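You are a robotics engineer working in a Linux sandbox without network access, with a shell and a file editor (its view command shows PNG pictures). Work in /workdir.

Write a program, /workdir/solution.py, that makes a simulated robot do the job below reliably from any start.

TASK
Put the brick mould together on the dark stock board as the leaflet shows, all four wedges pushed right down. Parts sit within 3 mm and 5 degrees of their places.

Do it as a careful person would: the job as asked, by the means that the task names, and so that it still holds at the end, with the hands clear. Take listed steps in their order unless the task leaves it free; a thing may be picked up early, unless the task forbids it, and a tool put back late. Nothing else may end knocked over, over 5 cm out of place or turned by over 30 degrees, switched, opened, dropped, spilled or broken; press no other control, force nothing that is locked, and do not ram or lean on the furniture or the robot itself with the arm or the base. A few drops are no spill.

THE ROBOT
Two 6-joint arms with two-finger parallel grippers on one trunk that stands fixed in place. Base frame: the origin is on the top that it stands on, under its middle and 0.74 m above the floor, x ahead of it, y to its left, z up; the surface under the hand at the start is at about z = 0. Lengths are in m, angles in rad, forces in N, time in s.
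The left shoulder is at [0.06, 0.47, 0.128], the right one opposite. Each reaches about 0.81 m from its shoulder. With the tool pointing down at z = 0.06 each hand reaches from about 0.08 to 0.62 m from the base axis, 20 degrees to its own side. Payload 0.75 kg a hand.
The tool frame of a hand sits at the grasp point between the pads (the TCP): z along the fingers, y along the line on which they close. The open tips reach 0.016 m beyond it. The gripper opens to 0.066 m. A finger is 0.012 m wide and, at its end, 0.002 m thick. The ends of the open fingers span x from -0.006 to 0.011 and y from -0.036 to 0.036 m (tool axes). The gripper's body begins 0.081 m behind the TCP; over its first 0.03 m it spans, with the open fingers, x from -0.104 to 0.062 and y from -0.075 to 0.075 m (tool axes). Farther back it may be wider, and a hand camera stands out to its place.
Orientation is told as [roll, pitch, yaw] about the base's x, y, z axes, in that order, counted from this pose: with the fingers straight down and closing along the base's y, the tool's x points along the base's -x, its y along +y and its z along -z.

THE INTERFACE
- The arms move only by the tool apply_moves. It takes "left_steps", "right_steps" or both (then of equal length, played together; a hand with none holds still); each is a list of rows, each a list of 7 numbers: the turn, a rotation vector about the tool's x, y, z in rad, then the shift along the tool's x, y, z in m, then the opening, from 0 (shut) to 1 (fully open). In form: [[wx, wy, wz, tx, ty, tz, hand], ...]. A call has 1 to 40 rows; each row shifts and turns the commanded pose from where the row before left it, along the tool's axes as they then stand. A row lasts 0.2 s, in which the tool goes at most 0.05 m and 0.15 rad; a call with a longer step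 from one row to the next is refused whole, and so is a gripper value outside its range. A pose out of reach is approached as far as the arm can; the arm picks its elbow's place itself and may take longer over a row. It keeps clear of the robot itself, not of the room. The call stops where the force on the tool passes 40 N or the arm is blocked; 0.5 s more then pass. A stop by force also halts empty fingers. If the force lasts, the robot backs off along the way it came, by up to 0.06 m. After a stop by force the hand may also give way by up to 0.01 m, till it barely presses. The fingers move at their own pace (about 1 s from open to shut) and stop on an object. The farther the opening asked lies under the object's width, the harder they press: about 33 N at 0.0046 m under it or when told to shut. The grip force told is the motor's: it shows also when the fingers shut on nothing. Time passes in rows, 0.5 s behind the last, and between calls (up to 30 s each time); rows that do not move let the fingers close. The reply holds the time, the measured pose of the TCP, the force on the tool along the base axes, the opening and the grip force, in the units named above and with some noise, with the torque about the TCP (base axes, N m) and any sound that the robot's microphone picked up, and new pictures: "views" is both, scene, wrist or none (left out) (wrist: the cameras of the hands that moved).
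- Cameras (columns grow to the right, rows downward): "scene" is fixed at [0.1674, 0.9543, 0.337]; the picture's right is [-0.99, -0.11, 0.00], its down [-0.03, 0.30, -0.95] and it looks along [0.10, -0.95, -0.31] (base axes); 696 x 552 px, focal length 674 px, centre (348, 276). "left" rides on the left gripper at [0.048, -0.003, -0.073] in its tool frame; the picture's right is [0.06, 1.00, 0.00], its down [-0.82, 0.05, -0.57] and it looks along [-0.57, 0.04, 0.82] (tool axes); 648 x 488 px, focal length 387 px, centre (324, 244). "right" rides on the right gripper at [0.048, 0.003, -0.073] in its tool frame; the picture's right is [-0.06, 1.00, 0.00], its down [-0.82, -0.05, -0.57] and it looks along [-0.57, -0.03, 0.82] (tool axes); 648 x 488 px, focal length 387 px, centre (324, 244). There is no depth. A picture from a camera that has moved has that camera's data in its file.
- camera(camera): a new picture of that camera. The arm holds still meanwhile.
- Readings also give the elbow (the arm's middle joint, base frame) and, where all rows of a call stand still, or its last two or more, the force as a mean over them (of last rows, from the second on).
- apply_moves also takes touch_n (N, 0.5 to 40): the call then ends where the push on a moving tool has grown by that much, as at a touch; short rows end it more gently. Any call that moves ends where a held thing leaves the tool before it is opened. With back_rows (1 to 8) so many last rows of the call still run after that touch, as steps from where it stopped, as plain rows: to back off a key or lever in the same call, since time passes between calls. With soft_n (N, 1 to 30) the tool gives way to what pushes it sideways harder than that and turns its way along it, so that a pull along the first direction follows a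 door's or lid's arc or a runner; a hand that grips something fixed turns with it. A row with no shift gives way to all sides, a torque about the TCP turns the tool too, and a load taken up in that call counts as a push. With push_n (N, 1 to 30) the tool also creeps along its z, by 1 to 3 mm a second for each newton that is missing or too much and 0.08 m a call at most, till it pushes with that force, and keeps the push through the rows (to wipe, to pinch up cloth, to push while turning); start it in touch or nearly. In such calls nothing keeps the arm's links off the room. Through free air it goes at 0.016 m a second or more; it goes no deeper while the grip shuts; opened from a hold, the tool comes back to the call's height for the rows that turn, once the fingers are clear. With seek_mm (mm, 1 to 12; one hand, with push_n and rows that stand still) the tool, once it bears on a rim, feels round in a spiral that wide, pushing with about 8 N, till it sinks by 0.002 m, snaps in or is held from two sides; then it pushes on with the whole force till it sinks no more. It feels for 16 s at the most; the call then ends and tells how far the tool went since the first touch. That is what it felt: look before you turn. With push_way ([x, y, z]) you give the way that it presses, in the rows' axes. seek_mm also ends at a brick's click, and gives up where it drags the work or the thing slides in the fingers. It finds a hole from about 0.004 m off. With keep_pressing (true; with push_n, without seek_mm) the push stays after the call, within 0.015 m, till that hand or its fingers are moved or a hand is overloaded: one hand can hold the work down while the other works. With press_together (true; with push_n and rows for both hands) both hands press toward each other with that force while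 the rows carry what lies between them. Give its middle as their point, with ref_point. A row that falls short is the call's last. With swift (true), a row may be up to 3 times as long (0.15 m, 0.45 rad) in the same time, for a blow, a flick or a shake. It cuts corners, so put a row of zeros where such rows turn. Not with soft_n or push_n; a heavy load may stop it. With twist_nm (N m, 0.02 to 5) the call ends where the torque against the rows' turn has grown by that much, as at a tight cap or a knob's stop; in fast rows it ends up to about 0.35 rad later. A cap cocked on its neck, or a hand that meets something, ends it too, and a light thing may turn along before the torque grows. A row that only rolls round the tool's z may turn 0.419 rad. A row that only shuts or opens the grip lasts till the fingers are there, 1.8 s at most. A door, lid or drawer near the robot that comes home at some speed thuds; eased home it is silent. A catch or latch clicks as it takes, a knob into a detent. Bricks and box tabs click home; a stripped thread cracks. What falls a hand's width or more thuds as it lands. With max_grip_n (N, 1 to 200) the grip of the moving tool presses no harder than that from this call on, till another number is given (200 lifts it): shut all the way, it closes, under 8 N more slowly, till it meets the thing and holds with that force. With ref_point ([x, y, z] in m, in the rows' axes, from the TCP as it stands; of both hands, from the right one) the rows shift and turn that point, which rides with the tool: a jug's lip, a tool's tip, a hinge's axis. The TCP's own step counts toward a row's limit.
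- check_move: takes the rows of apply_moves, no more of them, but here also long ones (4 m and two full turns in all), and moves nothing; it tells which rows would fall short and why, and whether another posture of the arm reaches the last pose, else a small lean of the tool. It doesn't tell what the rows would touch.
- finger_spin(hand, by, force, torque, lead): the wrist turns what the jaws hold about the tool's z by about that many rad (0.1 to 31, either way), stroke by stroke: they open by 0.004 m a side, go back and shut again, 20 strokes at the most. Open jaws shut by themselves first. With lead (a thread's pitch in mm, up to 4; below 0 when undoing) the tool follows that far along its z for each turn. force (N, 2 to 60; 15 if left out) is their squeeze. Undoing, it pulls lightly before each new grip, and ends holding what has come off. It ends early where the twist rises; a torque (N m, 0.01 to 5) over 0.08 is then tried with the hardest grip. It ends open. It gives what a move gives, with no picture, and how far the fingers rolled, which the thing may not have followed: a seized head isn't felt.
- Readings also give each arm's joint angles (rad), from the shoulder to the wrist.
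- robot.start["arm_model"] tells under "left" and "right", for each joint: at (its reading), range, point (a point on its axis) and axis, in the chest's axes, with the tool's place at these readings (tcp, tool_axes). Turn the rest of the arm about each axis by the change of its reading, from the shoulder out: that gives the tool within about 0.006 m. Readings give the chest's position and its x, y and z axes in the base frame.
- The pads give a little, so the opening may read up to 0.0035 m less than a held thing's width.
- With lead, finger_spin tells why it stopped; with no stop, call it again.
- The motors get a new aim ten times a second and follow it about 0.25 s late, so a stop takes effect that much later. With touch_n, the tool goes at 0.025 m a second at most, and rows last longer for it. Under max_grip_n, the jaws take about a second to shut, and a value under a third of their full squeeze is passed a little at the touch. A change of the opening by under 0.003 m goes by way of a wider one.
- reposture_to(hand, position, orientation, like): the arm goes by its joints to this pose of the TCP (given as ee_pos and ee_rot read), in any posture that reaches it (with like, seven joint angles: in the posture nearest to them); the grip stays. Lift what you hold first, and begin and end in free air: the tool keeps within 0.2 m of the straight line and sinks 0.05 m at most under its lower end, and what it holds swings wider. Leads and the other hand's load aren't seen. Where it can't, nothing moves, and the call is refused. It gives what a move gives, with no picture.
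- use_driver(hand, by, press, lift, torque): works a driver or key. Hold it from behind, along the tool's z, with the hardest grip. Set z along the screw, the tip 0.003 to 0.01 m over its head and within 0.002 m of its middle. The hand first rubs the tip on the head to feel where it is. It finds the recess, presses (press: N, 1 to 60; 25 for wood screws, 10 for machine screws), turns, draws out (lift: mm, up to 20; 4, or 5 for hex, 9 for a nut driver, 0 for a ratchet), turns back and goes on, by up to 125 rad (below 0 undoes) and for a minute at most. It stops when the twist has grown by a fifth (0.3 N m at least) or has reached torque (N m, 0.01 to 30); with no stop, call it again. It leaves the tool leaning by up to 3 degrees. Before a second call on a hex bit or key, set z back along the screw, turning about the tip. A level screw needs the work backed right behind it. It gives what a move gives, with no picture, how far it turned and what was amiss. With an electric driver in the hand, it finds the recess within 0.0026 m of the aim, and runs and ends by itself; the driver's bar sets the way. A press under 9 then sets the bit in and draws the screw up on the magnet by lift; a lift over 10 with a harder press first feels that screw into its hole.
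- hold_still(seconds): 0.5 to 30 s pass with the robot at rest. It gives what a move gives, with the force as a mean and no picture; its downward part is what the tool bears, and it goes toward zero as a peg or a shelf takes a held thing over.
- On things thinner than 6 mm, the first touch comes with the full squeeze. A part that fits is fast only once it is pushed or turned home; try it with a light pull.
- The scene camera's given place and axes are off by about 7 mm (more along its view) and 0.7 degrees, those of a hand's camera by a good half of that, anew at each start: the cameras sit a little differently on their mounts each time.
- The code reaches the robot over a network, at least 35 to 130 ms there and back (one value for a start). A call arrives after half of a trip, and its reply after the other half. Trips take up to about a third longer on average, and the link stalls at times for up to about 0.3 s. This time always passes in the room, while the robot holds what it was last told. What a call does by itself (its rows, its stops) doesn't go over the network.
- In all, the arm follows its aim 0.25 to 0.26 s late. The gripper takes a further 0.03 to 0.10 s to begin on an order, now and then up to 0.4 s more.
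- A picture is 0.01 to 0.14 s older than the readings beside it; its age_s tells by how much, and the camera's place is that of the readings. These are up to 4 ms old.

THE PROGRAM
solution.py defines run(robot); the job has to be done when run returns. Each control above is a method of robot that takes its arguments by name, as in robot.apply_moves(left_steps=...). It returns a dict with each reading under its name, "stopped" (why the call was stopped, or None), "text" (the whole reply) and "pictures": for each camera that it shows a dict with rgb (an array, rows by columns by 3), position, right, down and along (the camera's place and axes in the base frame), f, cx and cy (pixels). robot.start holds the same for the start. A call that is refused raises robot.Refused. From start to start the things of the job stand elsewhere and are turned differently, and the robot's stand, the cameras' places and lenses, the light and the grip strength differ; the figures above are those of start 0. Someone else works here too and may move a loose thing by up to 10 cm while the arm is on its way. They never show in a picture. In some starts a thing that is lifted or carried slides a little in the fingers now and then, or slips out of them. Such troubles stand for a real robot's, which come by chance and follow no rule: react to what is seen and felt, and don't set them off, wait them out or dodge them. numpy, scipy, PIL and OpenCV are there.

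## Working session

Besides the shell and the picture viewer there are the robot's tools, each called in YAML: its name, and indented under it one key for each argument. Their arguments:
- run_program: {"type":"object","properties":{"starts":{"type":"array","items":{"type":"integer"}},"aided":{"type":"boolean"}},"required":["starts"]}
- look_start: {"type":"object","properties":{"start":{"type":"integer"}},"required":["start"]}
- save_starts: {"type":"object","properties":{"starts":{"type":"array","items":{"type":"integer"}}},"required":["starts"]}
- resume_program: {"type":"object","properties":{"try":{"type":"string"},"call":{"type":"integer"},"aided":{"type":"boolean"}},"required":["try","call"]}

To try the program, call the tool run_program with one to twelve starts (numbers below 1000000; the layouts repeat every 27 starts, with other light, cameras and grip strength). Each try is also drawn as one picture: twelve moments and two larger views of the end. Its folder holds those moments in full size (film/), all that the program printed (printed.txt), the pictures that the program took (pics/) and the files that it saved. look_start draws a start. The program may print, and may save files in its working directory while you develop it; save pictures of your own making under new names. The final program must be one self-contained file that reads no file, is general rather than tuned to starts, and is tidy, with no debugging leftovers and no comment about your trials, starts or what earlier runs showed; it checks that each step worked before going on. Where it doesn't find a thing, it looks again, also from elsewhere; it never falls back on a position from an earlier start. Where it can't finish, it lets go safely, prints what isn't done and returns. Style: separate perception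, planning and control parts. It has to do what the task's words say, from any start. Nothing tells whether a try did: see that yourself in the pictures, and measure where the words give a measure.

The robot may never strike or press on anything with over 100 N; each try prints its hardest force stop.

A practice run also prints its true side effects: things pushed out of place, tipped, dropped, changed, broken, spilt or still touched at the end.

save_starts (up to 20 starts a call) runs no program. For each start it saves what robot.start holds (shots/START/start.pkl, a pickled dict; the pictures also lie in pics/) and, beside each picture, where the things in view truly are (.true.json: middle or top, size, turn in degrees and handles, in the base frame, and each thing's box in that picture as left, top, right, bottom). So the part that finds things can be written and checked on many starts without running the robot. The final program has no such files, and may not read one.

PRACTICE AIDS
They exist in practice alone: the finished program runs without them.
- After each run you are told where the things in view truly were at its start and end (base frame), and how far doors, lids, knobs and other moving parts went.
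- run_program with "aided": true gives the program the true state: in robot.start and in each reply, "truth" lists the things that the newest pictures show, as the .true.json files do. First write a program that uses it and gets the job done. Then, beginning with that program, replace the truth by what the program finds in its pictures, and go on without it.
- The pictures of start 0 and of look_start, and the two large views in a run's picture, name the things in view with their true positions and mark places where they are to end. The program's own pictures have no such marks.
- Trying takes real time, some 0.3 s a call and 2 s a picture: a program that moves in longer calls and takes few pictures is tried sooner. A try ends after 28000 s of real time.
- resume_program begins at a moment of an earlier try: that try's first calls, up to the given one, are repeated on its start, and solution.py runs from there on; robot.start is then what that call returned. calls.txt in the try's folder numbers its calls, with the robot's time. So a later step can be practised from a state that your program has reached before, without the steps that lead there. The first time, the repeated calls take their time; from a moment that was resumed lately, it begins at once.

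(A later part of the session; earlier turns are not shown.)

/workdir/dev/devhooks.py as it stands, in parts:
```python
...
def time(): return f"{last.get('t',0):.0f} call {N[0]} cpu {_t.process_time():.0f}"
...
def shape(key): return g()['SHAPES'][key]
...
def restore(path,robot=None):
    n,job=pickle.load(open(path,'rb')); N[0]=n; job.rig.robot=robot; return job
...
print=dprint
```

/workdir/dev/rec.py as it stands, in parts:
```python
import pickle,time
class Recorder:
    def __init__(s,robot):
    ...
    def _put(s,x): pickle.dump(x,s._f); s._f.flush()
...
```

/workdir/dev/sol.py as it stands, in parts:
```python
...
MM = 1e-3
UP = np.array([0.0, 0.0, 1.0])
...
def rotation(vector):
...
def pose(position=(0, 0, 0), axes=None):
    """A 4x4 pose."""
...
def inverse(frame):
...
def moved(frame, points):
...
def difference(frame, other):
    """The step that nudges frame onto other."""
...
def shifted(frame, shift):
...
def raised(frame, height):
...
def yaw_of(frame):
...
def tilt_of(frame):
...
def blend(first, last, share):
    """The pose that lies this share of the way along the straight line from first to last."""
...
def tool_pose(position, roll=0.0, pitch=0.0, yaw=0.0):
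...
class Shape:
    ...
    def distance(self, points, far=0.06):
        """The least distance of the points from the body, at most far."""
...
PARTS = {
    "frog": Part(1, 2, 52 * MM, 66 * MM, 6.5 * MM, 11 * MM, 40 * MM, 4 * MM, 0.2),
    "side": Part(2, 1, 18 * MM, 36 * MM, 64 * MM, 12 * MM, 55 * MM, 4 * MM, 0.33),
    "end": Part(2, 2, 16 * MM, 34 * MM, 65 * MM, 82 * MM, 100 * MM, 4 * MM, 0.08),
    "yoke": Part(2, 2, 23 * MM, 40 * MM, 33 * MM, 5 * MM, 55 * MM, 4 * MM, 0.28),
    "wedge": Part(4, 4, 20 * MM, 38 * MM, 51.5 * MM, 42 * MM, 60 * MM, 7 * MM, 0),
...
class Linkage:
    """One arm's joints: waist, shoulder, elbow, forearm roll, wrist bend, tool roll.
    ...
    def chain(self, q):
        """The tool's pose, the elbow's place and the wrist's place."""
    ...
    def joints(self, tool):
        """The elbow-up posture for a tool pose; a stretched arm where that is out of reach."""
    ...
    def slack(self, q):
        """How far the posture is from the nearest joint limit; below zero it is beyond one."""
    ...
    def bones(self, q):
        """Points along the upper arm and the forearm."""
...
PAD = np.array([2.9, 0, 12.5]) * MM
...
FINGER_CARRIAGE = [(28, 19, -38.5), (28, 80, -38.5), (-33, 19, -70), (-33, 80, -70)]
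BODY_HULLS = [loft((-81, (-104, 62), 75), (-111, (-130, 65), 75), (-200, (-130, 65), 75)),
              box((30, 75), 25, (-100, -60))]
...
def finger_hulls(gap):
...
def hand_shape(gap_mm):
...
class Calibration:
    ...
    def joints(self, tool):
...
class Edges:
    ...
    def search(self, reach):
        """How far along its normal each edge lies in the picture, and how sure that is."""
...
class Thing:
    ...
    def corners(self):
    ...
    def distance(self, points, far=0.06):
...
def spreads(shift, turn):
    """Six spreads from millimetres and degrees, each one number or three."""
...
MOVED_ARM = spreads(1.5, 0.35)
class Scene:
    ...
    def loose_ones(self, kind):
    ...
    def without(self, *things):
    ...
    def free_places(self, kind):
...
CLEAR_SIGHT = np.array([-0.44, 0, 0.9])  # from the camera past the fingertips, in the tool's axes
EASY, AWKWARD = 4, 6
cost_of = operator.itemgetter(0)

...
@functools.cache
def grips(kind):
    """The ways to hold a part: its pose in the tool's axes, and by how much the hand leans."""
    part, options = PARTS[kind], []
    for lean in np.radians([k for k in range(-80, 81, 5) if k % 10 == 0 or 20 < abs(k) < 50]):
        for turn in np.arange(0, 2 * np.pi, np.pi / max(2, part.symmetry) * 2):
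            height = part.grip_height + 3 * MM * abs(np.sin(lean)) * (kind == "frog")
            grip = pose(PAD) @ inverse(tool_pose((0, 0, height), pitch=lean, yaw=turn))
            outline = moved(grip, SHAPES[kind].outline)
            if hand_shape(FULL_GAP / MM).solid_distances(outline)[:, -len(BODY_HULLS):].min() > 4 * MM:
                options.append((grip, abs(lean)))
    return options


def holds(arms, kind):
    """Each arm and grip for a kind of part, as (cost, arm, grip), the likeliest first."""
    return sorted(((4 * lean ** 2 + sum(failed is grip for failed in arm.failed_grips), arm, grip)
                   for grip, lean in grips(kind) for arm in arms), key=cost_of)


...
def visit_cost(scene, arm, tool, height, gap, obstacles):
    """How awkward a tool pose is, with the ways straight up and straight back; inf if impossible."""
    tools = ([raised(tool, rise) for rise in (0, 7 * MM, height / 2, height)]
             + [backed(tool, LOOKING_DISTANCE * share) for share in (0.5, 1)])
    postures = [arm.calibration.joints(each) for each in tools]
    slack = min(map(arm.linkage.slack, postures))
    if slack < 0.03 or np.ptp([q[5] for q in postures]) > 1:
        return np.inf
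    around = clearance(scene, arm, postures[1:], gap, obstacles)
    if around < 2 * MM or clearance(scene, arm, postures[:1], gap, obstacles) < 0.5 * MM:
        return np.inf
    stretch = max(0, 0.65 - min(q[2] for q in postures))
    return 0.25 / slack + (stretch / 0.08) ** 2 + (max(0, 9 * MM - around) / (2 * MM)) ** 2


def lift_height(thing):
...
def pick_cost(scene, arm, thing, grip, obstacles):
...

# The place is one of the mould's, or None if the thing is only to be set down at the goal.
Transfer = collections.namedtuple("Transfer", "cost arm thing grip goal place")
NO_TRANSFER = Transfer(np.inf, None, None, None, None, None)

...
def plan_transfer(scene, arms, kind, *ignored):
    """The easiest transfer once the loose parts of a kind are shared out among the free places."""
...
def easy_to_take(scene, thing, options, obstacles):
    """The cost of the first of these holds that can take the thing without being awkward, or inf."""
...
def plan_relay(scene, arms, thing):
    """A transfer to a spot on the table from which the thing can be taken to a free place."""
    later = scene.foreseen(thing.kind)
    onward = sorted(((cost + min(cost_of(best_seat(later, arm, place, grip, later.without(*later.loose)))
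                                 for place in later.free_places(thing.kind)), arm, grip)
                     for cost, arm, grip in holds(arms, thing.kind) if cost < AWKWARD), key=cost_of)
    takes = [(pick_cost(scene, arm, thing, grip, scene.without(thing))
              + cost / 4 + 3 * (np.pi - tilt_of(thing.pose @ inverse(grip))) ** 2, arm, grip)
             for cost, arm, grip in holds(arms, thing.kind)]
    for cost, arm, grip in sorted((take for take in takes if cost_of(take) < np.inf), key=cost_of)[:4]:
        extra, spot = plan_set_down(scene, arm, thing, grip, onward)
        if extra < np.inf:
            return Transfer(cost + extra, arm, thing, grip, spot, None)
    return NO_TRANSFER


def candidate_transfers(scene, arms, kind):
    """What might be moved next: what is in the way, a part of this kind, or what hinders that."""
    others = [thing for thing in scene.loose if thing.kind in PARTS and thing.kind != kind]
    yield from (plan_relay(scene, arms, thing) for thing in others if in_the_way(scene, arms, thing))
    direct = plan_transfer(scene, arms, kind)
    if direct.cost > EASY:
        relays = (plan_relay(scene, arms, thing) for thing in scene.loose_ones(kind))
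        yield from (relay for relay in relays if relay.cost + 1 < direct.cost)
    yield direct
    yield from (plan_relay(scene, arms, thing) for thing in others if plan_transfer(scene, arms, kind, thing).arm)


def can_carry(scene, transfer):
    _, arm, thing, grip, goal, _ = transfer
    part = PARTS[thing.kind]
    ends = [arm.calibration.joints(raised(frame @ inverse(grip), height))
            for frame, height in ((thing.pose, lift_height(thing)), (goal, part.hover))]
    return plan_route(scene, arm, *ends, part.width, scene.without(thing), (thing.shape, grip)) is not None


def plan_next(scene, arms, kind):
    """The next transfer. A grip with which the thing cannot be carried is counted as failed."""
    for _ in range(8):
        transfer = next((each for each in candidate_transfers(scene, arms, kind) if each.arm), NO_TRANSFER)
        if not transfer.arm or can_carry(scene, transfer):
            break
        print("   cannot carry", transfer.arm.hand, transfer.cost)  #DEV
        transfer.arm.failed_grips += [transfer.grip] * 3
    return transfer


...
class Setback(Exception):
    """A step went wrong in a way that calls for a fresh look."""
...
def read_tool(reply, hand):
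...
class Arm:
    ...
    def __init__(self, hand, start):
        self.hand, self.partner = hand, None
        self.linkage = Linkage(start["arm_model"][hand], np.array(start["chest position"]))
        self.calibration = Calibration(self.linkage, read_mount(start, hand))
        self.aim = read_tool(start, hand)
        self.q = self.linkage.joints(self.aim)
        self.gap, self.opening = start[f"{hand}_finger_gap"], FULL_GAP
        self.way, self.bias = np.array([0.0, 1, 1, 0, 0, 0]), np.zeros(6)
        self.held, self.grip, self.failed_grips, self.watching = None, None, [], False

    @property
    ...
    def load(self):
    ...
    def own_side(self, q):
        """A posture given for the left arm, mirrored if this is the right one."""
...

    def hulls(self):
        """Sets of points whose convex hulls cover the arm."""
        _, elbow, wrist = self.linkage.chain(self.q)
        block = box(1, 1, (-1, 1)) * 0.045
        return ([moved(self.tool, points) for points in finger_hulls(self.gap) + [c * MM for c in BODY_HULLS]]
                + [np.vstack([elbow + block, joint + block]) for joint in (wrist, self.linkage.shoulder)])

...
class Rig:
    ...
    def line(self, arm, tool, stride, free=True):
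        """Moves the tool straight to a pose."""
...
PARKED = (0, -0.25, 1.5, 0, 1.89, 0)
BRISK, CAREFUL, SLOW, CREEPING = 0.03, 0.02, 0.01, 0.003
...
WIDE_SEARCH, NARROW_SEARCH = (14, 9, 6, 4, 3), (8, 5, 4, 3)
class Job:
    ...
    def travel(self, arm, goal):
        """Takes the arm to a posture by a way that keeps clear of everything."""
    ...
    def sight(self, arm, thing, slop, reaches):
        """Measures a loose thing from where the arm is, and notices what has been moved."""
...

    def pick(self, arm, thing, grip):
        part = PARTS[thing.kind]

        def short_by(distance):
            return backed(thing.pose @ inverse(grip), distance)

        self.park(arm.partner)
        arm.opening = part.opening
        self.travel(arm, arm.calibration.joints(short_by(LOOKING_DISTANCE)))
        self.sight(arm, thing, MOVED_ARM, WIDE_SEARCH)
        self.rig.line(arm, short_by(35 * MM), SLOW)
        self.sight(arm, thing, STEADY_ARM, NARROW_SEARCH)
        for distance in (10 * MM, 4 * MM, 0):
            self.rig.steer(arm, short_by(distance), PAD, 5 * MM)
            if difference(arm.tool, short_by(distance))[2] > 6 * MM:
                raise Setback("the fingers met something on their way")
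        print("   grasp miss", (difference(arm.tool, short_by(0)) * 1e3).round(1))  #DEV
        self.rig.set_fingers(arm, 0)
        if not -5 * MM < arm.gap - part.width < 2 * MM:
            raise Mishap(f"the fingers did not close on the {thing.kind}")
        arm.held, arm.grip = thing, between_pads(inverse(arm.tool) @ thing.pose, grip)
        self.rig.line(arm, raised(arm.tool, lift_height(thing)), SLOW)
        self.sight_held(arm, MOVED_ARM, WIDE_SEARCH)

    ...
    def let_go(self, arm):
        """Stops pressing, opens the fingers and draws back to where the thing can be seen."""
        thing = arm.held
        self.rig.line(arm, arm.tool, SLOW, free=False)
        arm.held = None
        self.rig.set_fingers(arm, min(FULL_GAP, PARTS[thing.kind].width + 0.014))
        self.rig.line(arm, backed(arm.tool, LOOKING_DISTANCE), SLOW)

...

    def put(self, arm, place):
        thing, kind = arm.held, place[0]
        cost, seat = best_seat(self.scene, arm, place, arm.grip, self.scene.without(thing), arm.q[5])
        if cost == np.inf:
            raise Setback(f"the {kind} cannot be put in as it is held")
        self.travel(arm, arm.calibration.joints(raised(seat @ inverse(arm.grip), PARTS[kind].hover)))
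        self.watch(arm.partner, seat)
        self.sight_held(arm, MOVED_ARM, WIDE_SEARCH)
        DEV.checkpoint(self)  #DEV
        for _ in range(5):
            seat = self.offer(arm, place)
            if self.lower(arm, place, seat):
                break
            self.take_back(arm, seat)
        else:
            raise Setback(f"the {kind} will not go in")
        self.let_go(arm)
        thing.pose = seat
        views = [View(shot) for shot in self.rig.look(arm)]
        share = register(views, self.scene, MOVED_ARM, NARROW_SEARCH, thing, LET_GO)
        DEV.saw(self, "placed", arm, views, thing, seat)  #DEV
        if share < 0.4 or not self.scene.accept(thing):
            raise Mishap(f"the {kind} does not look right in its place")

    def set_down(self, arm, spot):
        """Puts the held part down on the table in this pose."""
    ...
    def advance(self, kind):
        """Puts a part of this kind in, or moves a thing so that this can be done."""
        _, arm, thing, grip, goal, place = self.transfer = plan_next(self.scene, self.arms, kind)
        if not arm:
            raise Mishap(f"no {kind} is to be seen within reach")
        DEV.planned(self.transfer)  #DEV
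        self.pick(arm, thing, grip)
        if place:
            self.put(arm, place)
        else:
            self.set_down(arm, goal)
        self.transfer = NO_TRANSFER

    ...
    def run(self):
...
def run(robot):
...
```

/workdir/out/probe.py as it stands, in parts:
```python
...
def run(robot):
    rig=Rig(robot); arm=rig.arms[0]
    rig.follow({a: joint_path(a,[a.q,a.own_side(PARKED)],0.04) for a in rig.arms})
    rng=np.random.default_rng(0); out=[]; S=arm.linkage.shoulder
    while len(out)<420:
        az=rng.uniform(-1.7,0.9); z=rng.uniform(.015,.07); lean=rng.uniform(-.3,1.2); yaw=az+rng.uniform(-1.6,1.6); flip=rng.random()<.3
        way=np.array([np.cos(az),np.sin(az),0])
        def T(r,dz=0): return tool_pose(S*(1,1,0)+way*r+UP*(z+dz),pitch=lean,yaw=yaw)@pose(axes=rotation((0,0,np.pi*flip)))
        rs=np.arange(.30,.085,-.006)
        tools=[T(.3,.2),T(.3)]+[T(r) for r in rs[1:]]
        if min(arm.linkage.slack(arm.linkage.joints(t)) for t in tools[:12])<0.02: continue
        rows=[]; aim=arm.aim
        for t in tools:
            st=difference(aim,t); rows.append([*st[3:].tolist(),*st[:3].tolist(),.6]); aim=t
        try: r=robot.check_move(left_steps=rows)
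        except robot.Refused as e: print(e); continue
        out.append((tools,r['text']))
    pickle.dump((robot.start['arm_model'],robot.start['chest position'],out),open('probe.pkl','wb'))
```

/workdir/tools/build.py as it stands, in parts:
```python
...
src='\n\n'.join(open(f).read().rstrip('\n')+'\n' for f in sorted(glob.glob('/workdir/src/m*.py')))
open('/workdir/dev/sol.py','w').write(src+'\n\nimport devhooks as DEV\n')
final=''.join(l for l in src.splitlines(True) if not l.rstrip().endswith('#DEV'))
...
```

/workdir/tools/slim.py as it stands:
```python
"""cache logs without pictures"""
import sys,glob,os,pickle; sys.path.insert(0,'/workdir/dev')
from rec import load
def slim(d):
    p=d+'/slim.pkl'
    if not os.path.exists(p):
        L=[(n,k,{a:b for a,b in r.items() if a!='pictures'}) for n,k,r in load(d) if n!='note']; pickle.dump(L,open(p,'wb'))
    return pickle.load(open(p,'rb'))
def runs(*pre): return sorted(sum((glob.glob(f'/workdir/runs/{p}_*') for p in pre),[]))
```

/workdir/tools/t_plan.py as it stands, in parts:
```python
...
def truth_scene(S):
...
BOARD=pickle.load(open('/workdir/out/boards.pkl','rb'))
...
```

run_program:
  starts: [0]
  aided: true

```text
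start 0: the program ran to its end; ended at 52 s after 421 calls; force stops 0; side effects: none; picture: runs/028_start0/film.png
truly, at the start (base frame, m): frog block middle [0.162, -0.053, 0.01], turned -122.0 degrees; mould side middle [0.401, 0.188, 0.041], turned 2.0 degrees; mould end middle [0.218, 0.269, 0.041], turned -64.0 degrees; steel yoke middle [0.313, 0.415, 0.022], turned 20.0 degrees; wedge middle [0.414, 0.438, 0.031], turned -81.0 degrees; wedge middle [0.569, 0.248, 0.031], turned -145.0 degrees; mould side middle [0.406, -0.266, 0.041], turned 175.0 degrees; mould end middle [0.196, -0.21, 0.041], turned -97.0 degrees; steel yoke middle [0.249, -0.453, 0.022], turned -148.0 degrees; wedge middle [0.556, -0.346, 0.037], turned -105.0 degrees; wedge middle [0.395, -0.366, 0.031], turned -114.0 degrees; wedge holder middle [0.46, 0.295, 0.024], turned -90.0 degrees; wedge holder middle [0.549, -0.373, 0.024], turned -105.0 degrees; leaflet middle [0.703, 0.0, 0.133], turned -91.0 degrees
truly, at the end (base frame, m): frog block middle [0.162, -0.053, 0.01], turned -122.0 degrees; mould side middle [0.401, 0.188, 0.041], turned 2.0 degrees; mould end middle [0.218, 0.269, 0.041], turned -64.0 degrees; steel yoke middle [0.313, 0.415, 0.022], turned 20.0 degrees; wedge middle [0.414, 0.438, 0.031], turned -81.0 degrees; wedge middle [0.569, 0.248, 0.031], turned -145.0 degrees; mould side middle [0.406, -0.266, 0.041], turned 175.0 degrees; mould end middle [0.196, -0.21, 0.041], turned -97.0 degrees; steel yoke middle [0.249, -0.453, 0.022], turned -148.0 degrees; wedge middle [0.556, -0.346, 0.037], turned -105.0 degrees; wedge middle [0.395, -0.366, 0.031], turned -114.0 degrees; wedge holder middle [0.46, 0.295, 0.024], turned -90.0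 degrees; wedge holder middle [0.549, -0.373, 0.024], turned -105.0 degrees
```

```bash
cd /workdir && export OMP_NUM_THREADS=1 OPENBLAS_NUM_THREADS=1 && python3 tools/build.py final && python3 - <<'E'
import sys,pickle,re,collections; sys.path.insert(0,'/workdir/dev')
import numpy as np
from sol import *
am,ch,out=pickle.load(open('/workdir/runs/028_start0/probe.pkl','rb'))
for t,x in out[:4]: print(x[:420].replace('\n',' | '));print()
print(collections.Counter(m for t,x in out for m in re.findall(r'row \d+: ([^;]*);',x)[:1]))
E
```

```text
1937 lines
left hand would fall short: row 25, 26, 27, 28, 29, 30, 31, 32, 33, 34, 35, 36, 37 (row 25: the arm would meet the robot's body; short by 0.008 m and 0.0 rad; no clear posture reaches the last pose from here)

left hand would fall short: row 25, 26, 27, 28, 29, 30, 31, 32, 33, 34, 35, 36, 37 (row 25: the arm would meet the robot's body; short by 0.004 m and 0.0 rad; no clear posture reaches the last pose from here)

left hand would fall short: row 30, 31, 32, 33, 34, 35, 36, 37 (row 30: the arm would meet the robot's body; short by 0.003 m and 0.0 rad; no clear posture reaches the last pose from here)

left hand would fall short: row 33, 34, 35, 36, 37 (row 33: the arm would meet the robot's body; short by 0.005 m and 0.0 rad; no clear posture reaches the last pose from here)

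Counter({"the arm would meet the robot's body": 401, 'joint 6 at its end (1 is at the shoulder)': 19})
```

```bash
cd /workdir && export OMP_NUM_THREADS=1 OPENBLAS_NUM_THREADS=1 && cat > tools/guard.py <<'E'
import sys,pickle,re,collections; sys.path.insert(0,'/workdir/dev')
import numpy as np
from sol import *
np.set_printoptions(precision=1,suppress=True,linewidth=200)
am,ch,out=pickle.load(open('/workdir/runs/028_start0/probe.pkl','rb'))
lk=Linkage(am['left'],np.array(ch)); foot=Thing('foot',pose(lk.shoulder*(1,1,0))); H=hand_shape(40)
B=[]
for tools,x in out:
    m=re.search(r"row (\d+): the arm would meet the robot's body; short by ([\d.]+)",x)
    if not m: continue
    k=int(m.group(1))-1; s=float(m.group(2))
    if k<3: continue
    B.append(blend(tools[k],tools[k-1],min(1,s/.006)))
if __name__=='__main__':
    R=[]
    for T in B:
        q=lk.joints(T); rad=lambda p:np.linalg.norm((p-lk.shoulder)[...,:2],axis=-1)
        R.append([foot.distance(moved(T,H.outline),.3)*1e3,rad(T[:3,3])*1e3,T[2,3]*1e3,np.degrees(np.pi-tilt_of(T)),lk.slack(q)*100,rad(lk.chain(q)[2])*1e3,q[2]*100])
    R=np.array(R); print(len(R)); print('clear, r_tcp, z, tilt, slack, r_wrist, elbow'); print(np.percentile(R,[0,5,25,50,75,95,100],axis=0))
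    for lo in range(0,70,10):
        s=(R[:,3]>=lo)&(R[:,3]<lo+10); print(lo,s.sum(),'clear',np.percentile(R[s,0],[0,25,50,75,100]),'r',np.percentile(R[s,1],[0,25,50,75,100]))
E
python3 tools/guard.py
```

```text
398
clear, r_tcp, z, tilt, slack, r_wrist, elbow
[[-63.9 114.   15.2   0.  -13.9  82.2 217.4]
 [-27.6 123.   17.2   2.    1.  125.4 223.2]
 [ -9.3 144.   26.6   9.   12.5 163.7 233.2]
 [  3.6 156.   41.3  16.1  18.6 187.1 240.8]
 [ 15.7 168.   56.1  32.4  25.1 228.6 247.1]
 [ 26.  179.   66.5  60.3  36.2 264.7 257.5]
 [ 33.6 184.   69.7  68.3  42.6 281.5 266.5]]
0 117 clear [-47.8 -19.7  -7.7   4.   26. ] r [120. 144. 162. 168. 184.]
10 105 clear [-63.9 -12.2  -2.2   7.4  26.3] r [120. 144. 162. 173. 184.]
20 63 clear [-28.   -0.5   5.   12.1  22.1] r [114.  132.  149.  160.5 178. ]
30 39 clear [-21.5   5.3  14.2  17.9  27.5] r [120. 144. 153. 162. 180.]
40 29 clear [-6.3 11.  18.1 23.4 28.7] r [119. 148. 156. 162. 180.]
50 24 clear [12.5 16.4 20.5 24.3 29.9] r [143.  150.  155.5 161.2 174. ]
60 21 clear [12.9 20.4 25.2 29.6 33.6] r [144. 156. 159. 162. 172.]
```

```bash
cd /workdir/tools && export OMP_NUM_THREADS=1 OPENBLAS_NUM_THREADS=1 && python3 - <<'E'
from guard import *
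from slim import *
rad=lambda p:np.linalg.norm((p-lk.shoulder)[...,:2],axis=-1)
def feat(T):
    p=moved(T,PAD); d=p-lk.shoulder; return [rad(p)*1e3,p[2]*1e3,np.degrees(np.arctan2(d[1],d[0])),np.degrees(np.pi-tilt_of(T)),abs(T[:2,1]@d[:2])/rad(p),foot.distance(moved(T,H.outline),.3)*1e3]
F=np.array([feat(T) for T in B]); s=F[:,5]>2
print('r of pad at the boundary where my model is clear, by z and azimuth')
for z0 in range(0,70,12):
    print(z0,[np.percentile(F[m,0],[0,50,100]).round().tolist() if (m:=s&(F[:,1]>=z0)&(F[:,1]<z0+12)&(F[:,2]>=a)&(F[:,2]<a+30)).any() else None for a in range(-100,50,30)])
A=np.c_[np.ones(s.sum()),F[s,1],F[s,3],F[s,4]]; c=np.linalg.lstsq(A,F[s,0],rcond=None)[0]; print(c*1.0,np.percentile(F[s,0]-A@c,[0,5,50,95,100]))
for g in (40,66):
    tips=np.vstack([np.linspace(p[0],p[3],6) for p in finger_hulls(g*MM)[:2]]+finger_hulls(g*MM)[:2]); D=np.array([foot.distance(moved(T,tips),.3) for T in B])*1e3
    print(g,np.percentile(D[s],[0,5,25,50,75,95,100]))
L=slim('/workdir/runs/027_start117'); print(feat(read_tool(L[188][2],'left')),feat(read_tool(L[200][2],'left')))
E
```

```text
r of pad at the boundary where my model is clear, by z and azimuth
0 [[138.0, 143.0, 180.0], [127.0, 160.0, 172.0], [121.0, 171.0, 183.0], [165.0, 174.0, 180.0], [143.0, 176.0, 183.0]]
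12 [[125.0, 151.0, 176.0], [128.0, 151.0, 177.0], [130.0, 151.0, 177.0], [130.0, 155.0, 168.0], [124.0, 170.0, 184.0]]
24 [[147.0, 167.0, 177.0], [122.0, 162.0, 183.0], [131.0, 162.0, 174.0], [130.0, 167.0, 179.0], [139.0, 155.0, 180.0]]
36 [[140.0, 153.0, 162.0], [128.0, 162.0, 176.0], [117.0, 158.0, 168.0], [117.0, 161.0, 168.0], [143.0, 172.0, 175.0]]
48 [[122.0, 135.0, 145.0], [128.0, 160.0, 162.0], [153.0, 161.0, 162.0], [121.0, 154.0, 163.0], [130.0, 162.0, 173.0]]
60 [None, None, [148.0, 148.0, 148.0], [158.0, 158.0, 158.0], None]
[113.7  -0.1  -0.3  65.4] [-17.6 -11.3   0.   12.7  18.1]
40 [ 0.9 12.9 22.3 27.8 33.1 38.9 41.4]
66 [ 1.6  4.3 12.8 19.2 24.  29.7 33.1]
[np.float64(147.95334797516003), np.float64(48.82333040441486), np.float64(-45.66129150890205), np.float64(50.20408961555546), np.float64(0.9528519748149075), np.float64(21.403985542772023)] [np.float64(149.68730696589714), np.float64(55.089245260270815), np.float64(-46.31319957968376), np.float64(50.05626744961256), np.float64(0.955713719676198), np.float64(20.63781794380451)]
```

```bash
cd /workdir/tools && export OMP_NUM_THREADS=1 OPENBLAS_NUM_THREADS=1 && python3 - <<'E'
from guard import *
rad=lambda p:np.linalg.norm((p-lk.shoulder)[...,:2],axis=-1)
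s=np.array([foot.distance(moved(T,H.outline),.3)>.002 and lk.slack(lk.joints(T))>.02 for T in B]); B2=[T for T,k in zip(B,s) if k]; print(len(B2))
res=[]
for x in (-20,0,20):
  for y in (40,50,60,70,80):
    for z in (10,-10,-30,-50,-80):
        r=np.array([rad(moved(T,np.array([(x,y,z),(x,-y,z)])*MM)).min() for T in B2])*1e3
        res.append((r.max()-np.median(r),x,y,z,np.percentile(r,[0,10,50,90,100])))
for r in sorted(res,key=lambda r:r[0])[:6]: print(r)
E
cd /workdir && sed -e 's/S=arm.linkage.shoulder/S=np.zeros(3)/; s/az=rng.uniform(-1.7,0.9)/az=rng.uniform(-.9,1.5)/; s/lean=rng.uniform(-.3,1.2); yaw=az+rng.uniform(-1.6,1.6)/lean=rng.uniform(-.8,.8); yaw=rng.uniform(-2.9,.3)/; s/np.arange(.30,.085,-.006)/np.arange(.25,.04,-.006)/; s/T(.3,.2),T(.3)/T(.25,.2),T(.25)/; s/<420/<300/' out/probe.py > solution.py; grep -n "az=\|rs=\|tools=" solution.py
```

```text
213
(np.float64(14.0108790082015), 0, 40, -30, array([115.5, 125.6, 134.8, 142.1, 148.8]))
(np.float64(17.25294192200616), 0, 40, -50, array([116.4, 128.1, 139.9, 148.9, 157.1]))
(np.float64(18.735528519312737), 0, 50, -10, array([ 99. , 111.5, 122.3, 131.2, 141. ]))
(np.float64(20.338622318395437), 0, 40, -10, array([108.2, 120.2, 128.9, 139. , 149.2]))
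(np.float64(21.040629233570428), 0, 50, -30, array([106.2, 116.3, 126.2, 136.3, 147.3]))
(np.float64(23.58161797622725), -20, 40, -30, array([116.7, 127.1, 139.3, 155.9, 162.9]))
9:        az=rng.uniform(-.9,1.5); z=rng.uniform(.015,.07); lean=rng.uniform(-.8,.8); yaw=rng.uniform(-2.9,.3); flip=rng.random()<.3
12:        rs=np.arange(.25,.04,-.006)
13:        tools=[T(.25,.2),T(.25)]+[T(r) for r in rs[1:]]
```

run_program:
  starts: [0]
  aided: true

```text
start 0: the program ran to its end; ended at 39 s after 301 calls; force stops 0; side effects: none; picture: runs/029_start0/film.png
truly, at the start (base frame, m): frog block middle [0.162, -0.053, 0.01], turned -122.0 degrees; mould side middle [0.401, 0.188, 0.041], turned 2.0 degrees; mould end middle [0.218, 0.269, 0.041], turned -64.0 degrees; steel yoke middle [0.313, 0.415, 0.022], turned 20.0 degrees; wedge middle [0.414, 0.438, 0.031], turned -81.0 degrees; wedge middle [0.569, 0.248, 0.031], turned -145.0 degrees; mould side middle [0.406, -0.266, 0.041], turned 175.0 degrees; mould end middle [0.196, -0.21, 0.041], turned -97.0 degrees; steel yoke middle [0.249, -0.453, 0.022], turned -148.0 degrees; wedge middle [0.556, -0.346, 0.037], turned -105.0 degrees; wedge middle [0.395, -0.366, 0.031], turned -114.0 degrees; wedge holder middle [0.46, 0.295, 0.024], turned -90.0 degrees; wedge holder middle [0.549, -0.373, 0.024], turned -105.0 degrees; leaflet middle [0.703, 0.0, 0.133], turned -91.0 degrees
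truly, at the end (base frame, m): frog block middle [0.162, -0.053, 0.01], turned -122.0 degrees; mould side middle [0.401, 0.188, 0.041], turned 2.0 degrees; mould end middle [0.218, 0.269, 0.041], turned -64.0 degrees; steel yoke middle [0.313, 0.415, 0.022], turned 20.0 degrees; wedge middle [0.414, 0.438, 0.031], turned -81.0 degrees; wedge middle [0.569, 0.248, 0.031], turned -145.0 degrees; mould side middle [0.406, -0.266, 0.041], turned 175.0 degrees; mould end middle [0.196, -0.21, 0.041], turned -97.0 degrees; steel yoke middle [0.249, -0.453, 0.022], turned -148.0 degrees; wedge middle [0.556, -0.346, 0.037], turned -105.0 degrees; wedge middle [0.395, -0.366, 0.031], turned -114.0 degrees; wedge holder middle [0.46, 0.295, 0.024], turned -90.0 degrees; wedge holder middle [0.549, -0.373, 0.024], turned -105.0 degrees
```

```bash
cd /workdir && python3 tools/build.py final && cd tools && export OMP_NUM_THREADS=1 OPENBLAS_NUM_THREADS=1 && python3 - <<'E'
import sys,pickle,re,collections,glob; sys.path.insert(0,'/workdir/dev')
import numpy as np
from sol import *
np.set_printoptions(precision=1,suppress=True,linewidth=200)
am,ch,out=pickle.load(open(sorted(glob.glob('/workdir/runs/*/probe.pkl'))[-1],'rb'))
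print(collections.Counter((re.findall(r'row \d+: ([^;]*);',x)+['ok'])[0] for t,x in out))
lk=Linkage(am['left'],np.array(ch)); pole=Thing('pole',np.eye(4)); H=hand_shape(66); R=[]
for tools,x in out:
    m=re.search(r"row (\d+): the arm would meet the robot's body; short by ([\d.]+)",x)
    if m:
        k=int(m.group(1))-1; T=blend(tools[k],tools[k-1],min(1,float(m.group(2))/.006))
        R.append([k,min(pole.distance(moved(T,H.outline),.3),H.distance(moved(inverse(T),pole.outline),.3))*1e3,np.linalg.norm(moved(T,PAD)[:2])*1e3,lk.slack(lk.joints(T))*100,pole.distance(lk.bones(lk.joints(T)),.3)*1e3-60])
R=np.array(R); print(len(R),'row, clear, r_pad, slack, bones'); print(np.percentile(R,[0,5,25,50,75,95,100],axis=0) if len(R) else '')
E
```

```text
1937 lines
Counter({"the arm would meet the robot's body": 266, 'joint 6 at its end (1 is at the shoulder)': 28, 'ok': 5, 'joint 5 at its end (1 is at the shoulder)': 1})
266 row, clear, r_pad, slack, bones
[[  7.  -58.5  44.4  -6.5 -53.9]
 [ 13.2 -53.2  57.2  11.1 -33.9]
 [ 25.  -40.7  81.7  51.7  -8.1]
 [ 27.  -25.2  96.7  65.5  19.2]
 [ 30.  -13.8 112.8  74.   49.8]
 [ 33.   -5.8 189.   82.2  74.7]
 [ 35.    2.3 228.7  89.7  93.7]]
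```

```bash
cd /workdir && export OMP_NUM_THREADS=1 OPENBLAS_NUM_THREADS=1 && cat tools/t_plan.py && python3 - <<'E'
import sys; sys.path.insert(0,'/workdir/tools'); from ed import *
sub('m2b','''BODY_HULLS =''','''KNUCKLES = np.array([(0, 40, -30), (0, -40, -30)]) * MM
BODY_HULLS =''')
sub('m4','''EASY, AWKWARD = 4, 6
''','''FOOT_GUARD = 0.15  # nearer than this to its own foot's axis, the robot may stop a hand's knuckles
EASY, AWKWARD = 4, 6
''','''def grips(kind):
    """The ways to hold a part: its pose in the tool's axes, and by how much the hand leans."""''',
'''def grips(kind, offset):
    """The ways to hold a part so far from its middle: its pose in the tool's axes, and the hand's lean."""''',
'tool_pose((0, 0, height), pitch=lean, yaw=turn)','tool_pose((offset, 0, height), pitch=lean, yaw=turn)',
'def holds(arms, kind):','def holds(arms, kind, offset=0):','for grip, lean in grips(kind) for','for grip, lean in grips(kind, offset) for',
'''    if slack < 0.03 or np.ptp([q[5] for q in postures]) > 1:
        return np.inf
''','''    cramp = max(0, FOOT_GUARD - np.hypot(*(moved(tool, KNUCKLES) - arm.linkage.shoulder).T[:2]).min())
    if slack < 0.03 or np.ptp([q[5] for q in postures]) > 1 or cramp > 0.015 or arm.is_barred(tool):
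        return np.inf
''','''    return 0.25 / slack + (stretch / 0.08) ** 2 + (max(0, 9 * MM - around) / (2 * MM)) ** 2
''','''    squeeze = max(0, 9 * MM - around)
    return 0.25 / slack + (stretch / 0.08) ** 2 + (squeeze / (2 * MM)) ** 2 + (cramp / (5 * MM)) ** 2
''','''# The place is one of the mould's, or None if the thing is only to be set down at the goal.
Transfer = collections.namedtuple("Transfer", "cost arm thing grip goal place")
NO_TRANSFER = Transfer(np.inf, None, None, None, None, None)''','''# The place is one of the mould's, or None if the thing is only to be set down at the goal or dragged there.
Transfer = collections.namedtuple("Transfer", "cost arm thing grip goal place dragged", defaults=[None] * 6)
NO_TRANSFER = Transfer(np.inf)''','return Transfer(cost + extra, arm, thing, grip, spot, None)','return Transfer(cost + extra, arm, thing, grip, spot)',
'''def candidate_transfers(''','''def free_slides(scene, thing):
    """Straight ways along which a thing can slide over the table into the open, the shortest first."""
    others = scene.without(thing)
    for length, heading in itertools.product((0.04, 0.08, 0.12), np.radians(np.arange(0, 360, 30))):
        shift = rotation(UP * heading) @ (length, 0, 0)
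        way = [Thing(thing.kind, shifted(thing.pose, share * shift)) for share in np.linspace(0, 1, 9)]
        gaps = [min(other.distance(spot.outline) for other in others) for spot in way]
        if min(gaps) > min(gaps[0] - MM, 8 * MM) and gaps[-1] > 0.015:
            yield way


def plan_drag(scene, arms, thing):
    """A transfer that takes a long part by its end and drags it to where it is easy to take."""
    end, others = thing.shape.high[0] - 22 * MM, scene.without(thing)
    takes = [(cost + pick_cost(scene, arm, thing, grip, others), arm, grip)
             for offset in (end, -end) if end > 0 for cost, arm, grip in holds(arms, thing.kind, offset)]
    takes = sorted((take for take in takes if cost_of(take) < np.inf), key=cost_of)[:4]
    for way in free_slides(scene, thing) if takes else ():
        if easy_to_take(scene, way[-1], holds(arms, thing.kind), others) < EASY:
            for cost, arm, grip in takes:
                if all(pick_cost(scene, arm, spot, grip, others) < np.inf for spot in way[2::2]):
                    return Transfer(cost, arm, thing, grip, way[-1].pose, dragged=True)
    return NO_TRANSFER


def candidate_transfers(''',
'''    yield from (plan_relay(scene, arms, thing) for thing in others if plan_transfer(scene, arms, kind, thing).arm)
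''','''    yield from (plan_relay(scene, arms, thing) for thing in others if plan_transfer(scene, arms, kind, thing).arm)
    yield from (plan_drag(scene, arms, thing) for thing in scene.loose_ones(kind))
''','_, arm, thing, grip, goal, _ = transfer','_, arm, thing, grip, goal, _, _ = transfer',
'if not transfer.arm or can_carry(scene, transfer):','if not transfer.arm or transfer.dragged or can_carry(scene, transfer):')
sub('m5','''        self.held, self.grip, self.failed_grips, self.watching = None, None, [], False
''','''        self.held, self.grip, self.watching = None, None, False
        self.failed_grips, self.barred_poses = [], []
''','''    def hulls(self):''','''    def is_barred(self, tool):
        """Whether the hand has been stopped on its way to a pose much like this one."""
        return any((np.abs(difference(barred, tool)) < spreads(10, 6)).all() for barred in self.barred_poses)

    def hulls(self):''')
sub('m6','''    def pick(self, arm, thing, grip):
''','''    def grasp(self, arm, thing, grip):
        """Closes in on a loose part, measuring it twice on the way, and shuts the fingers on it."""
''','''                raise Setback("the fingers met something on their way")''','''                arm.barred_poses = arm.barred_poses[-3:] + [short_by(0)]
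                raise Setback("the fingers were stopped on their way")''',
'''        self.rig.line(arm, raised(arm.tool, lift_height(thing)), SLOW)
''','''
    def lift(self, arm):
        self.rig.line(arm, raised(arm.tool, lift_height(arm.held)), SLOW)
''','''    def put(self, arm, place):
''','''    def put(self, arm, place):
        """Carries the held part to its place, lets it in, and checks how it sits."""
''',
'''        self.let_go(arm)
        thing.pose = spot
        self.sight(arm, thing, MOVED_ARM, WIDE_SEARCH)
''','''        self.leave(arm, spot)

    def drag(self, arm, spot):
        """Slides the held part over the table to this pose."""
        self.rig.line(arm, raised(spot @ inverse(arm.grip), 2 * MM), SLOW / 2, free=False)
        self.leave(arm, spot)

    def leave(self, arm, spot):
        """Lets go of a part that should now rest on the table in this pose, and measures it."""
        thing = arm.held
        self.let_go(arm)
        thing.pose = spot
        self.sight(arm, thing, MOVED_ARM, WIDE_SEARCH)
''','''        thing = arm.held
        self.travel(arm, arm.calibration.joints(raised(spot @ inverse(arm.grip), PARTS[thing.kind].hover)))
''','''        self.travel(arm, arm.calibration.joints(raised(spot @ inverse(arm.grip), PARTS[arm.held.kind].hover)))
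''','_, arm, thing, grip, goal, place = self.transfer','_, arm, thing, grip, goal, place, dragged = self.transfer',
'''        self.pick(arm, thing, grip)
        if place:
            self.put(arm, place)
        else:
            self.set_down(arm, goal)
''','''        self.grasp(arm, thing, grip)
        if dragged:
            self.drag(arm, goal)
        elif place:
            self.lift(arm)
            self.put(arm, place)
        else:
            self.lift(arm)
            self.set_down(arm, goal)
''')
E
python3 tools/build.py; ls runs/027_start117/ck1[6-9]*
```

```text
from off import *
import devhooks; devhooks.LOUD=True
def truth_scene(S):
    st=pickle.load(open(f'/workdir/shots/{S}/start.pkl','rb'))
    class R: start=st
    rig=Rig(R); sc=Scene([a.linkage.shoulder for a in rig.arms]); T=truth(S); sides=[]
    for t in T:
        kind,dy=KIND[t['name']]
        if kind=='leaflet': dy=90
        M=flat_pose(*t['centre'][:2],t['foot_top_z'][0],np.radians(t['yaw']+dy))
        if t['tilt']>60: M=flat_pose(.297,-.351,0,np.radians(205))@LYING_WEDGE
        (sc.leaflets if kind=='leaflet' else sc.loose).append(Thing(kind,M))
    return rig,sc
BOARD=pickle.load(open('/workdir/out/boards.pkl','rb'))
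BOARD[15]=(0.38,BOARD[15][1])
def simulate(rig,sc):
    out=[]
    for a in rig.arms: a.q=a.own_side(PARKED)
    for kind in PARTS:
        n=0
        while sc.free_places(kind):
            n+=1; t0=time.time()
            p=plan_next(sc,rig.arms,kind)
            if not p.arm or n>8:
                out.append(f'{kind}:NONE'); pl=sc.free_places(kind)[0]; th=[t for t in sc.loose if t.kind==kind]
                if th: sc.loose.remove(th[0])
                sc.placed[pl]=Thing(kind,sc.seat(pl)); continue
            a,th=p.arm,p.thing; part=PARTS[th.kind]; a.partner.q=a.partner.own_side(PARKED)
            obs=sc.things+[a.partner.body]
            q1=a.calibration.joints(backed(th.pose@inverse(p.grip),LOOKING_DISTANCE)); r1=plan_route(sc,a,a.q,q1,part.opening,obs)
            a.q=a.calibration.joints(raised(th.pose@inverse(p.grip),lift_height(th)))
            obs=sc.without(th)+[a.partner.body]
            q2=a.calibration.joints(raised(p.goal@inverse(p.grip),part.hover)); r2=plan_route(sc,a,a.q,q2,part.width,obs,(th.shape,p.grip))
            th.pose=p.goal
            if p.place: sc.loose.remove(th); sc.placed[p.place]=th
            a.q=a.calibration.joints(backed(p.goal@inverse(p.grip),LOOKING_DISTANCE))
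            r3=plan_route(sc,a,a.q,a.own_side(PARKED),part.width+.014,sc.things+[a.partner.body])
            dt=time.time()-t0
            out.append(('' if p.place else 'RELAY-')+f"{th.kind[0]}{a.hand[0].upper()}{np.degrees(np.pi-tilt_of(p.grip)):.0f}/{p.cost:.0f}"+(f"[{q2[2]:.2f}]" if q2[2]<.65 else "")+''.join(f'!r{i+1}' for i,r in enumerate((r1,r2,r3)) if r is None)+(f'({dt:.0f}s)' if dt>6 else ''))
    return out
if __name__=='__main__':
  for S in map(int,sys.argv[1:]):
    rig,sc=truth_scene(S); sc.board=Thing('board',pose((*BOARD[S],0))); t0=time.time()
    print(S,np.round(BOARD[S],2),' '.join(simulate(rig,sc)),round(time.time()-t0),flush=True)
1990 lines
runs/027_start117/ck168.pkl
runs/027_start117/ck174.pkl
runs/027_start117/ck183.pkl
runs/027_start117/ck189.pkl
runs/027_start117/ck195.pkl
```

```bash
cd /workdir && export OMP_NUM_THREADS=1 OPENBLAS_NUM_THREADS=1 && cat > tools/t_moved.py <<'E'
from t_plan import *
import copy
def clone(sc):
    c=copy.copy(sc); c.loose=[Thing(t.kind,t.pose) for t in sc.loose]; c.placed=dict(sc.placed); return c
def chain(sc,arms,kind,th):
    out=[]
    for n in range(5):
        p=plan_next(sc,arms,kind)
        if not p.arm: return out+['NONE']
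        out.append(('D' if p.dragged else '' if p.place else 'R')+f"{p.thing.kind[0]}{p.arm.hand[0].upper()}{np.degrees(np.pi-tilt_of(p.grip)):.0f}/{p.cost:.0f}")
        p.thing.pose=p.goal
        if p.place:
            sc.loose.remove(p.thing); sc.placed[p.place]=p.thing
            if p.thing is th: return out
    return out+['LOOP']
N={'frog':6,'side':1,'end':2,'yoke':3,'wedge':1}
if __name__=='__main__':
  for S in map(int,sys.argv[1:]):
    rig,sc=truth_scene(S); sc.board=Thing('board',pose((*BOARD[S],0))); rng=np.random.default_rng(S); base=[]
    for a in rig.arms: a.q=a.own_side(PARKED)
    for kind in PARTS:
        for _ in range(8):
            if not sc.free_places(kind): break
            p=plan_next(sc,rig.arms,kind)
            if not p.arm: base.append(kind+':NONE'); break
            base.append(('D' if p.dragged else '' if p.place else 'R')+f'{p.thing.kind[0]}{p.cost:.0f}')
            if p.thing.kind==kind:
              for k in range(N[kind]):
                c=clone(sc); th=c.loose[sc.loose.index(p.thing)]
                for _ in range(100):
                    h=rng.uniform(0,7); th.pose=shifted(p.thing.pose,rng.uniform(.05,.1)*np.array([np.cos(h),np.sin(h),0]))
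                    if min(min(o.distance(th.outline),th.distance(o.outline)) for o in c.without(th))>.008 and th.corners[:,0].min()>-.02: break
                else: continue
                c0=th.centre; t0=time.time(); r=chain(c,rig.arms,kind,th)
                for a in rig.arms: a.failed_grips=[]
                print('CASE',S,kind,c0[:2].round(4).tolist(),round(np.degrees(yaw_of(p.thing.pose))),' '.join(r),round(time.time()-t0),flush=True)
            p.thing.pose=p.goal
            if p.place: sc.loose.remove(p.thing); sc.placed[p.place]=p.thing
    print('BASE',S,' '.join(base),flush=True)
E
cd tools && (nohup python3 t_moved.py $(seq 0 2 26) > ../out/mv0.txt 2>&1 &) ; (nohup python3 t_moved.py $(seq 1 2 26) > ../out/mv1.txt 2>&1 &) ; cd .. && cat > dev/resume.py <<'E'
job=restore('027_start117/ck183.pkl')
for arm in job.arms: arm.barred_poses=[]; arm.failed_grips=[]
job.run()
E
python3 tools/build.py dev
```

```text
1990 lines
```

resume_program:
  try: "027_start117"
  call: 183
  aided: true

```text
start 117: the program ran to its end; ended at 934 s after 160 calls; force stops 0; side effects: none; picture: runs/030_start117/film.png
truly, at the start (base frame, m): frog block middle [0.15, -0.129, 0.01], turned 77.0 degrees; mould side middle [0.32, 0.201, 0.041], turned -2.0 degrees; mould end middle [0.269, 0.303, 0.041], turned -96.0 degrees; steel yoke middle [0.24, 0.382, 0.022], turned 114.0 degrees; wedge middle [0.408, 0.437, 0.031], turned -170.0 degrees; wedge middle [0.475, 0.349, 0.031], turned -41.0 degrees; mould side middle [0.282, -0.254, 0.041], turned -178.0 degrees; mould end middle [0.136, -0.308, 0.041], turned -93.0 degrees; steel yoke middle [0.323, -0.447, 0.022], turned -99.0 degrees; wedge middle [0.486, -0.216, 0.031], turned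 169.0 degrees; wedge holder middle [0.41, -0.355, 0.024], turned -90.0 degrees; wedge holder middle [0.41, 0.295, 0.024], turned -90.0 degrees; leaflet middle [0.641, -0.026, 0.133], turned -92.0 degrees
truly, at the end (base frame, m): frog block middle [0.331, -0.031, 0.042], turned 90.0 degrees; mould side middle [0.266, -0.03, 0.061], turned 90.0 degrees; mould end middle [0.33, 0.093, 0.061], turned -90.0 degrees; steel yoke middle [0.33, 0.128, 0.089], turned 90.0 degrees; wedge middle [0.41, 0.127, 0.092], turned 90.0 degrees; wedge middle [0.251, 0.128, 0.092], turned -90.0 degrees; mould side middle [0.394, -0.03, 0.061], turned -90.0 degrees; mould end middle [0.331, -0.153, 0.061], turned -90.0 degrees; steel yoke middle [0.331, -0.188, 0.089], turned -90.0 degrees; wedge middle [0.41, -0.187, 0.092], turned -180.0 degrees; wedge middle [0.251, -0.188, 0.092], turned 90.0 degrees; wedge holder middle [0.41, -0.355, 0.024], turned -90.0 degrees; wedge holder middle [0.41, 0.295, 0.024], turned -90.0 degrees
Done: the mould is together. [343]
```

```bash
cd /workdir && rm dev/resume.py; python3 tools/build.py final; sed -E 's/ slop \[[^]]*\]//; s/ +/ /g' $(ls -d runs/*_start117 | tail -1)/dev.txt | head -22 | cut -c1-150; cat out/mv?.txt | grep -c CASE; cat out/mv?.txt | grep "NONE\|LOOP\|BASE\| D\|Error"
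```

```text
1990 lines
yoke left from [0.143 0.365 0.022] to [0.223 0.365 0. ] lean 20 cost 1.5 t 0 call 183 cpu 5
 sight #185 0.97 moved [ 0.6 0.3 -0. -0. -0. 1.9]
 sight #187 0.97 moved [ 0. -0.1 -0. -0. 0.1 0.5]
 grasp miss [ 0.3 0.4 0.3 -4. -3.2 1. ]
 sight #196 0.91 moved [ 0.5 -0.9 -0. -0. 0. -10.6]
yoke left from [0.223 0.364 0.022] to ('yoke', 0) lean 20 cost 1.9 t 526 call 196 cpu 6
 sight #198 0.98 moved [ 0.7 -0.1 -0. -0. -0.1 -0.3]
 sight #200 0.97 moved [ 0.7 0.2 -0. 0. -0.1 -1.2]
 grasp miss [ 0.2 0.4 -0.5 -0.5 0.2 -5.2]
 held #206 0.96 moved [-0. 0.6 0.6 12.3 11.4 5.6] grip [ 0.1 -0.2 0.7 9.6 -11.4 9.5]
 lookout [1.131 0.203 1.234 0.018 1.257 0.01 ]
 held #209 0.95/0.87 moved [ -0.5 -0.6 -0.7 -10.7 -8.8 3.4] grip [-0.3 0.1 0.2 -6.8 2.8 -2. ]
 held #211 0.98/0.85 moved [-0.1 -0.3 -0.3 -1.7 1.1 0. ] grip [-0. 0. 0. -1.5 -2.3 -0.2]
 align 0 miss 1.3 dz 1.3
 align 1 miss 1.5 dz 1.2
 align 2 miss 1.2 dz -1.3
 align 3 miss 2.5 dz 0.5
 lower -4 at 1.6 miss 1.7 [ 6. -0.6 17.8]
 wiggled at -1.2 miss 1.6 [-7.4 8.7 2.1]
 placed #221 0.98/0.94 moved [-1.7 -1.2 -0.5 -7.6 0.8 -5.3]
wedge left from [0.476 0.35 0.031] to ('wedge', 1) lean 0 cost 0.7 t 588 call 221 cpu 24
 sight #224 0.93 moved [ 0.8 1.1 0. 0. -0. -20.2]
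601
BASE 0 f1 s2 s2 e1 e1 y2 y2 w1 w1 w1 w2
CASE 2 frog [0.1183, 0.026] 100 DfL0/0 fL10/2 6
CASE 2 yoke [0.085, 0.0438] 90 DyL25/3 yL10/2 4
BASE 2 f5 s1 s2 e1 e1 y2 Ry7 y2 w1 w1 w1 w3
BASE 4 f3 s2 s3 e1 e2 y2 y2 w1 w1 w1 w2
BASE 6 f1 s2 s2 e1 e1 y1 y2 w1 w1 w1 w2
BASE 8 f2 s2 s3 e1 e1 y2 y2 w1 w2 w2 w2
BASE 10 Ry4 f1 s2 Rs2 s1 e1 e2 y2 y2 w1 w1 w1 w2
BASE 12 Rw6 f1 s2 s3 e1 e1 y2 y2 w1 w1 w1 w2
BASE 14 f2 s2 s2 e1 e1 y2 y2 w1 w1 w1 w1
BASE 16 Rw6 Ry3 f1 s1 Rs4 s1 e1 e3 y2 y2 w1 w1 w2 w3
CASE 18 frog [0.0982, -0.02] 78 DfL25/2 fR10/1 6
BASE 18 f1 s2 s3 e1 e2 y2 y2 w1 w1 w1 w2
CASE 20 frog [0.0988, 0.0212] 92 DfL20/5 fL0/1 5
CASE 20 frog [0.1147, 0.0236] 92 DfL0/0 fL0/1 5
CASE 20 side [0.258, -0.134] 1 DsR0/0 sR30/3 7
BASE 20 f1 s1 s4 e1 e2 y2 y2 w1 w1 w1 Rw6 w2
BASE 22 f1 s1 s3 e1 e1 y2 y2 w1 w1 w1 w3
BASE 24 f1 s2 s3 e1 e1 y2 y2 w1 w1 w1 w2
BASE 26 f1 s2 s2 e1 e1 y2 y2 w1 w1 w1 w7
CASE 1 yoke [0.0953, 0.3168] 179 DyL10/1 yL10/5 6
BASE 1 f1 s1 s2 e1 e1 y2 y2 w1 w1 w1 w1
BASE 3 Rw3 f1 s2 s2 e1 e2 y2 y3 w1 w1 w1 w3
CASE 5 yoke [0.2129, 0.5115] 99 DyL45/4 yL20/2 3
BASE 5 Rw2 f1 s1 s2 e1 e1 y2 y3 w1 w1 w1 w1
BASE 7 f1 s2 Rs2 s1 e1 e3 y2 y2 w1 w1 w1 w3
BASE 9 f1 s2 s2 e1 e2 y2 y2 w1 w1 w1 w1
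BASE 11 f1 s1 Rs4 s3 e1 e3 y2 y2 w1 w1 w1 w2
BASE 13 f1 s2 s3 e1 e1 y1 y2 w1 w1 w1 w2
CASE 15 frog [0.1194, -0.0027] -89 DfR0/0 fL10/1 5
BASE 15 f1 s2 s3 e1 e1 y1 y3 w1 w1 w1 wedge:NONE
BASE 17 f1 s2 s2 e1 e1 y2 y2 w1 w1 w1 wedge:NONE
CASE 19 yoke [0.6772, 0.444] 94 NONE 2
CASE 19 yoke [0.6737, 0.4444] 94 NONE 2
CASE 19 yoke [0.6796, 0.4275] 94 NONE 2
BASE 19 f1 s2 Rs3 s2 e1 e2 y2 y3 w1 w1 w1 w2
BASE 21 f1 s1 Rs8 s1 e2 e3 y2 y2 w1 w1 w1 w3
CASE 23 frog [0.0855, -0.0493] 50 DfL10/1 fL10/1 9
BASE 23 f1 s2 s3 e2 e4 y2 y2 w1 w1 w2 w2
CASE 25 frog [0.0667, 0.0711] -54 DfL10/1 fL20/2 9
BASE 25 f1 s2 s2 e1 e1 y2 y2 w1 w1 w1 w2
```

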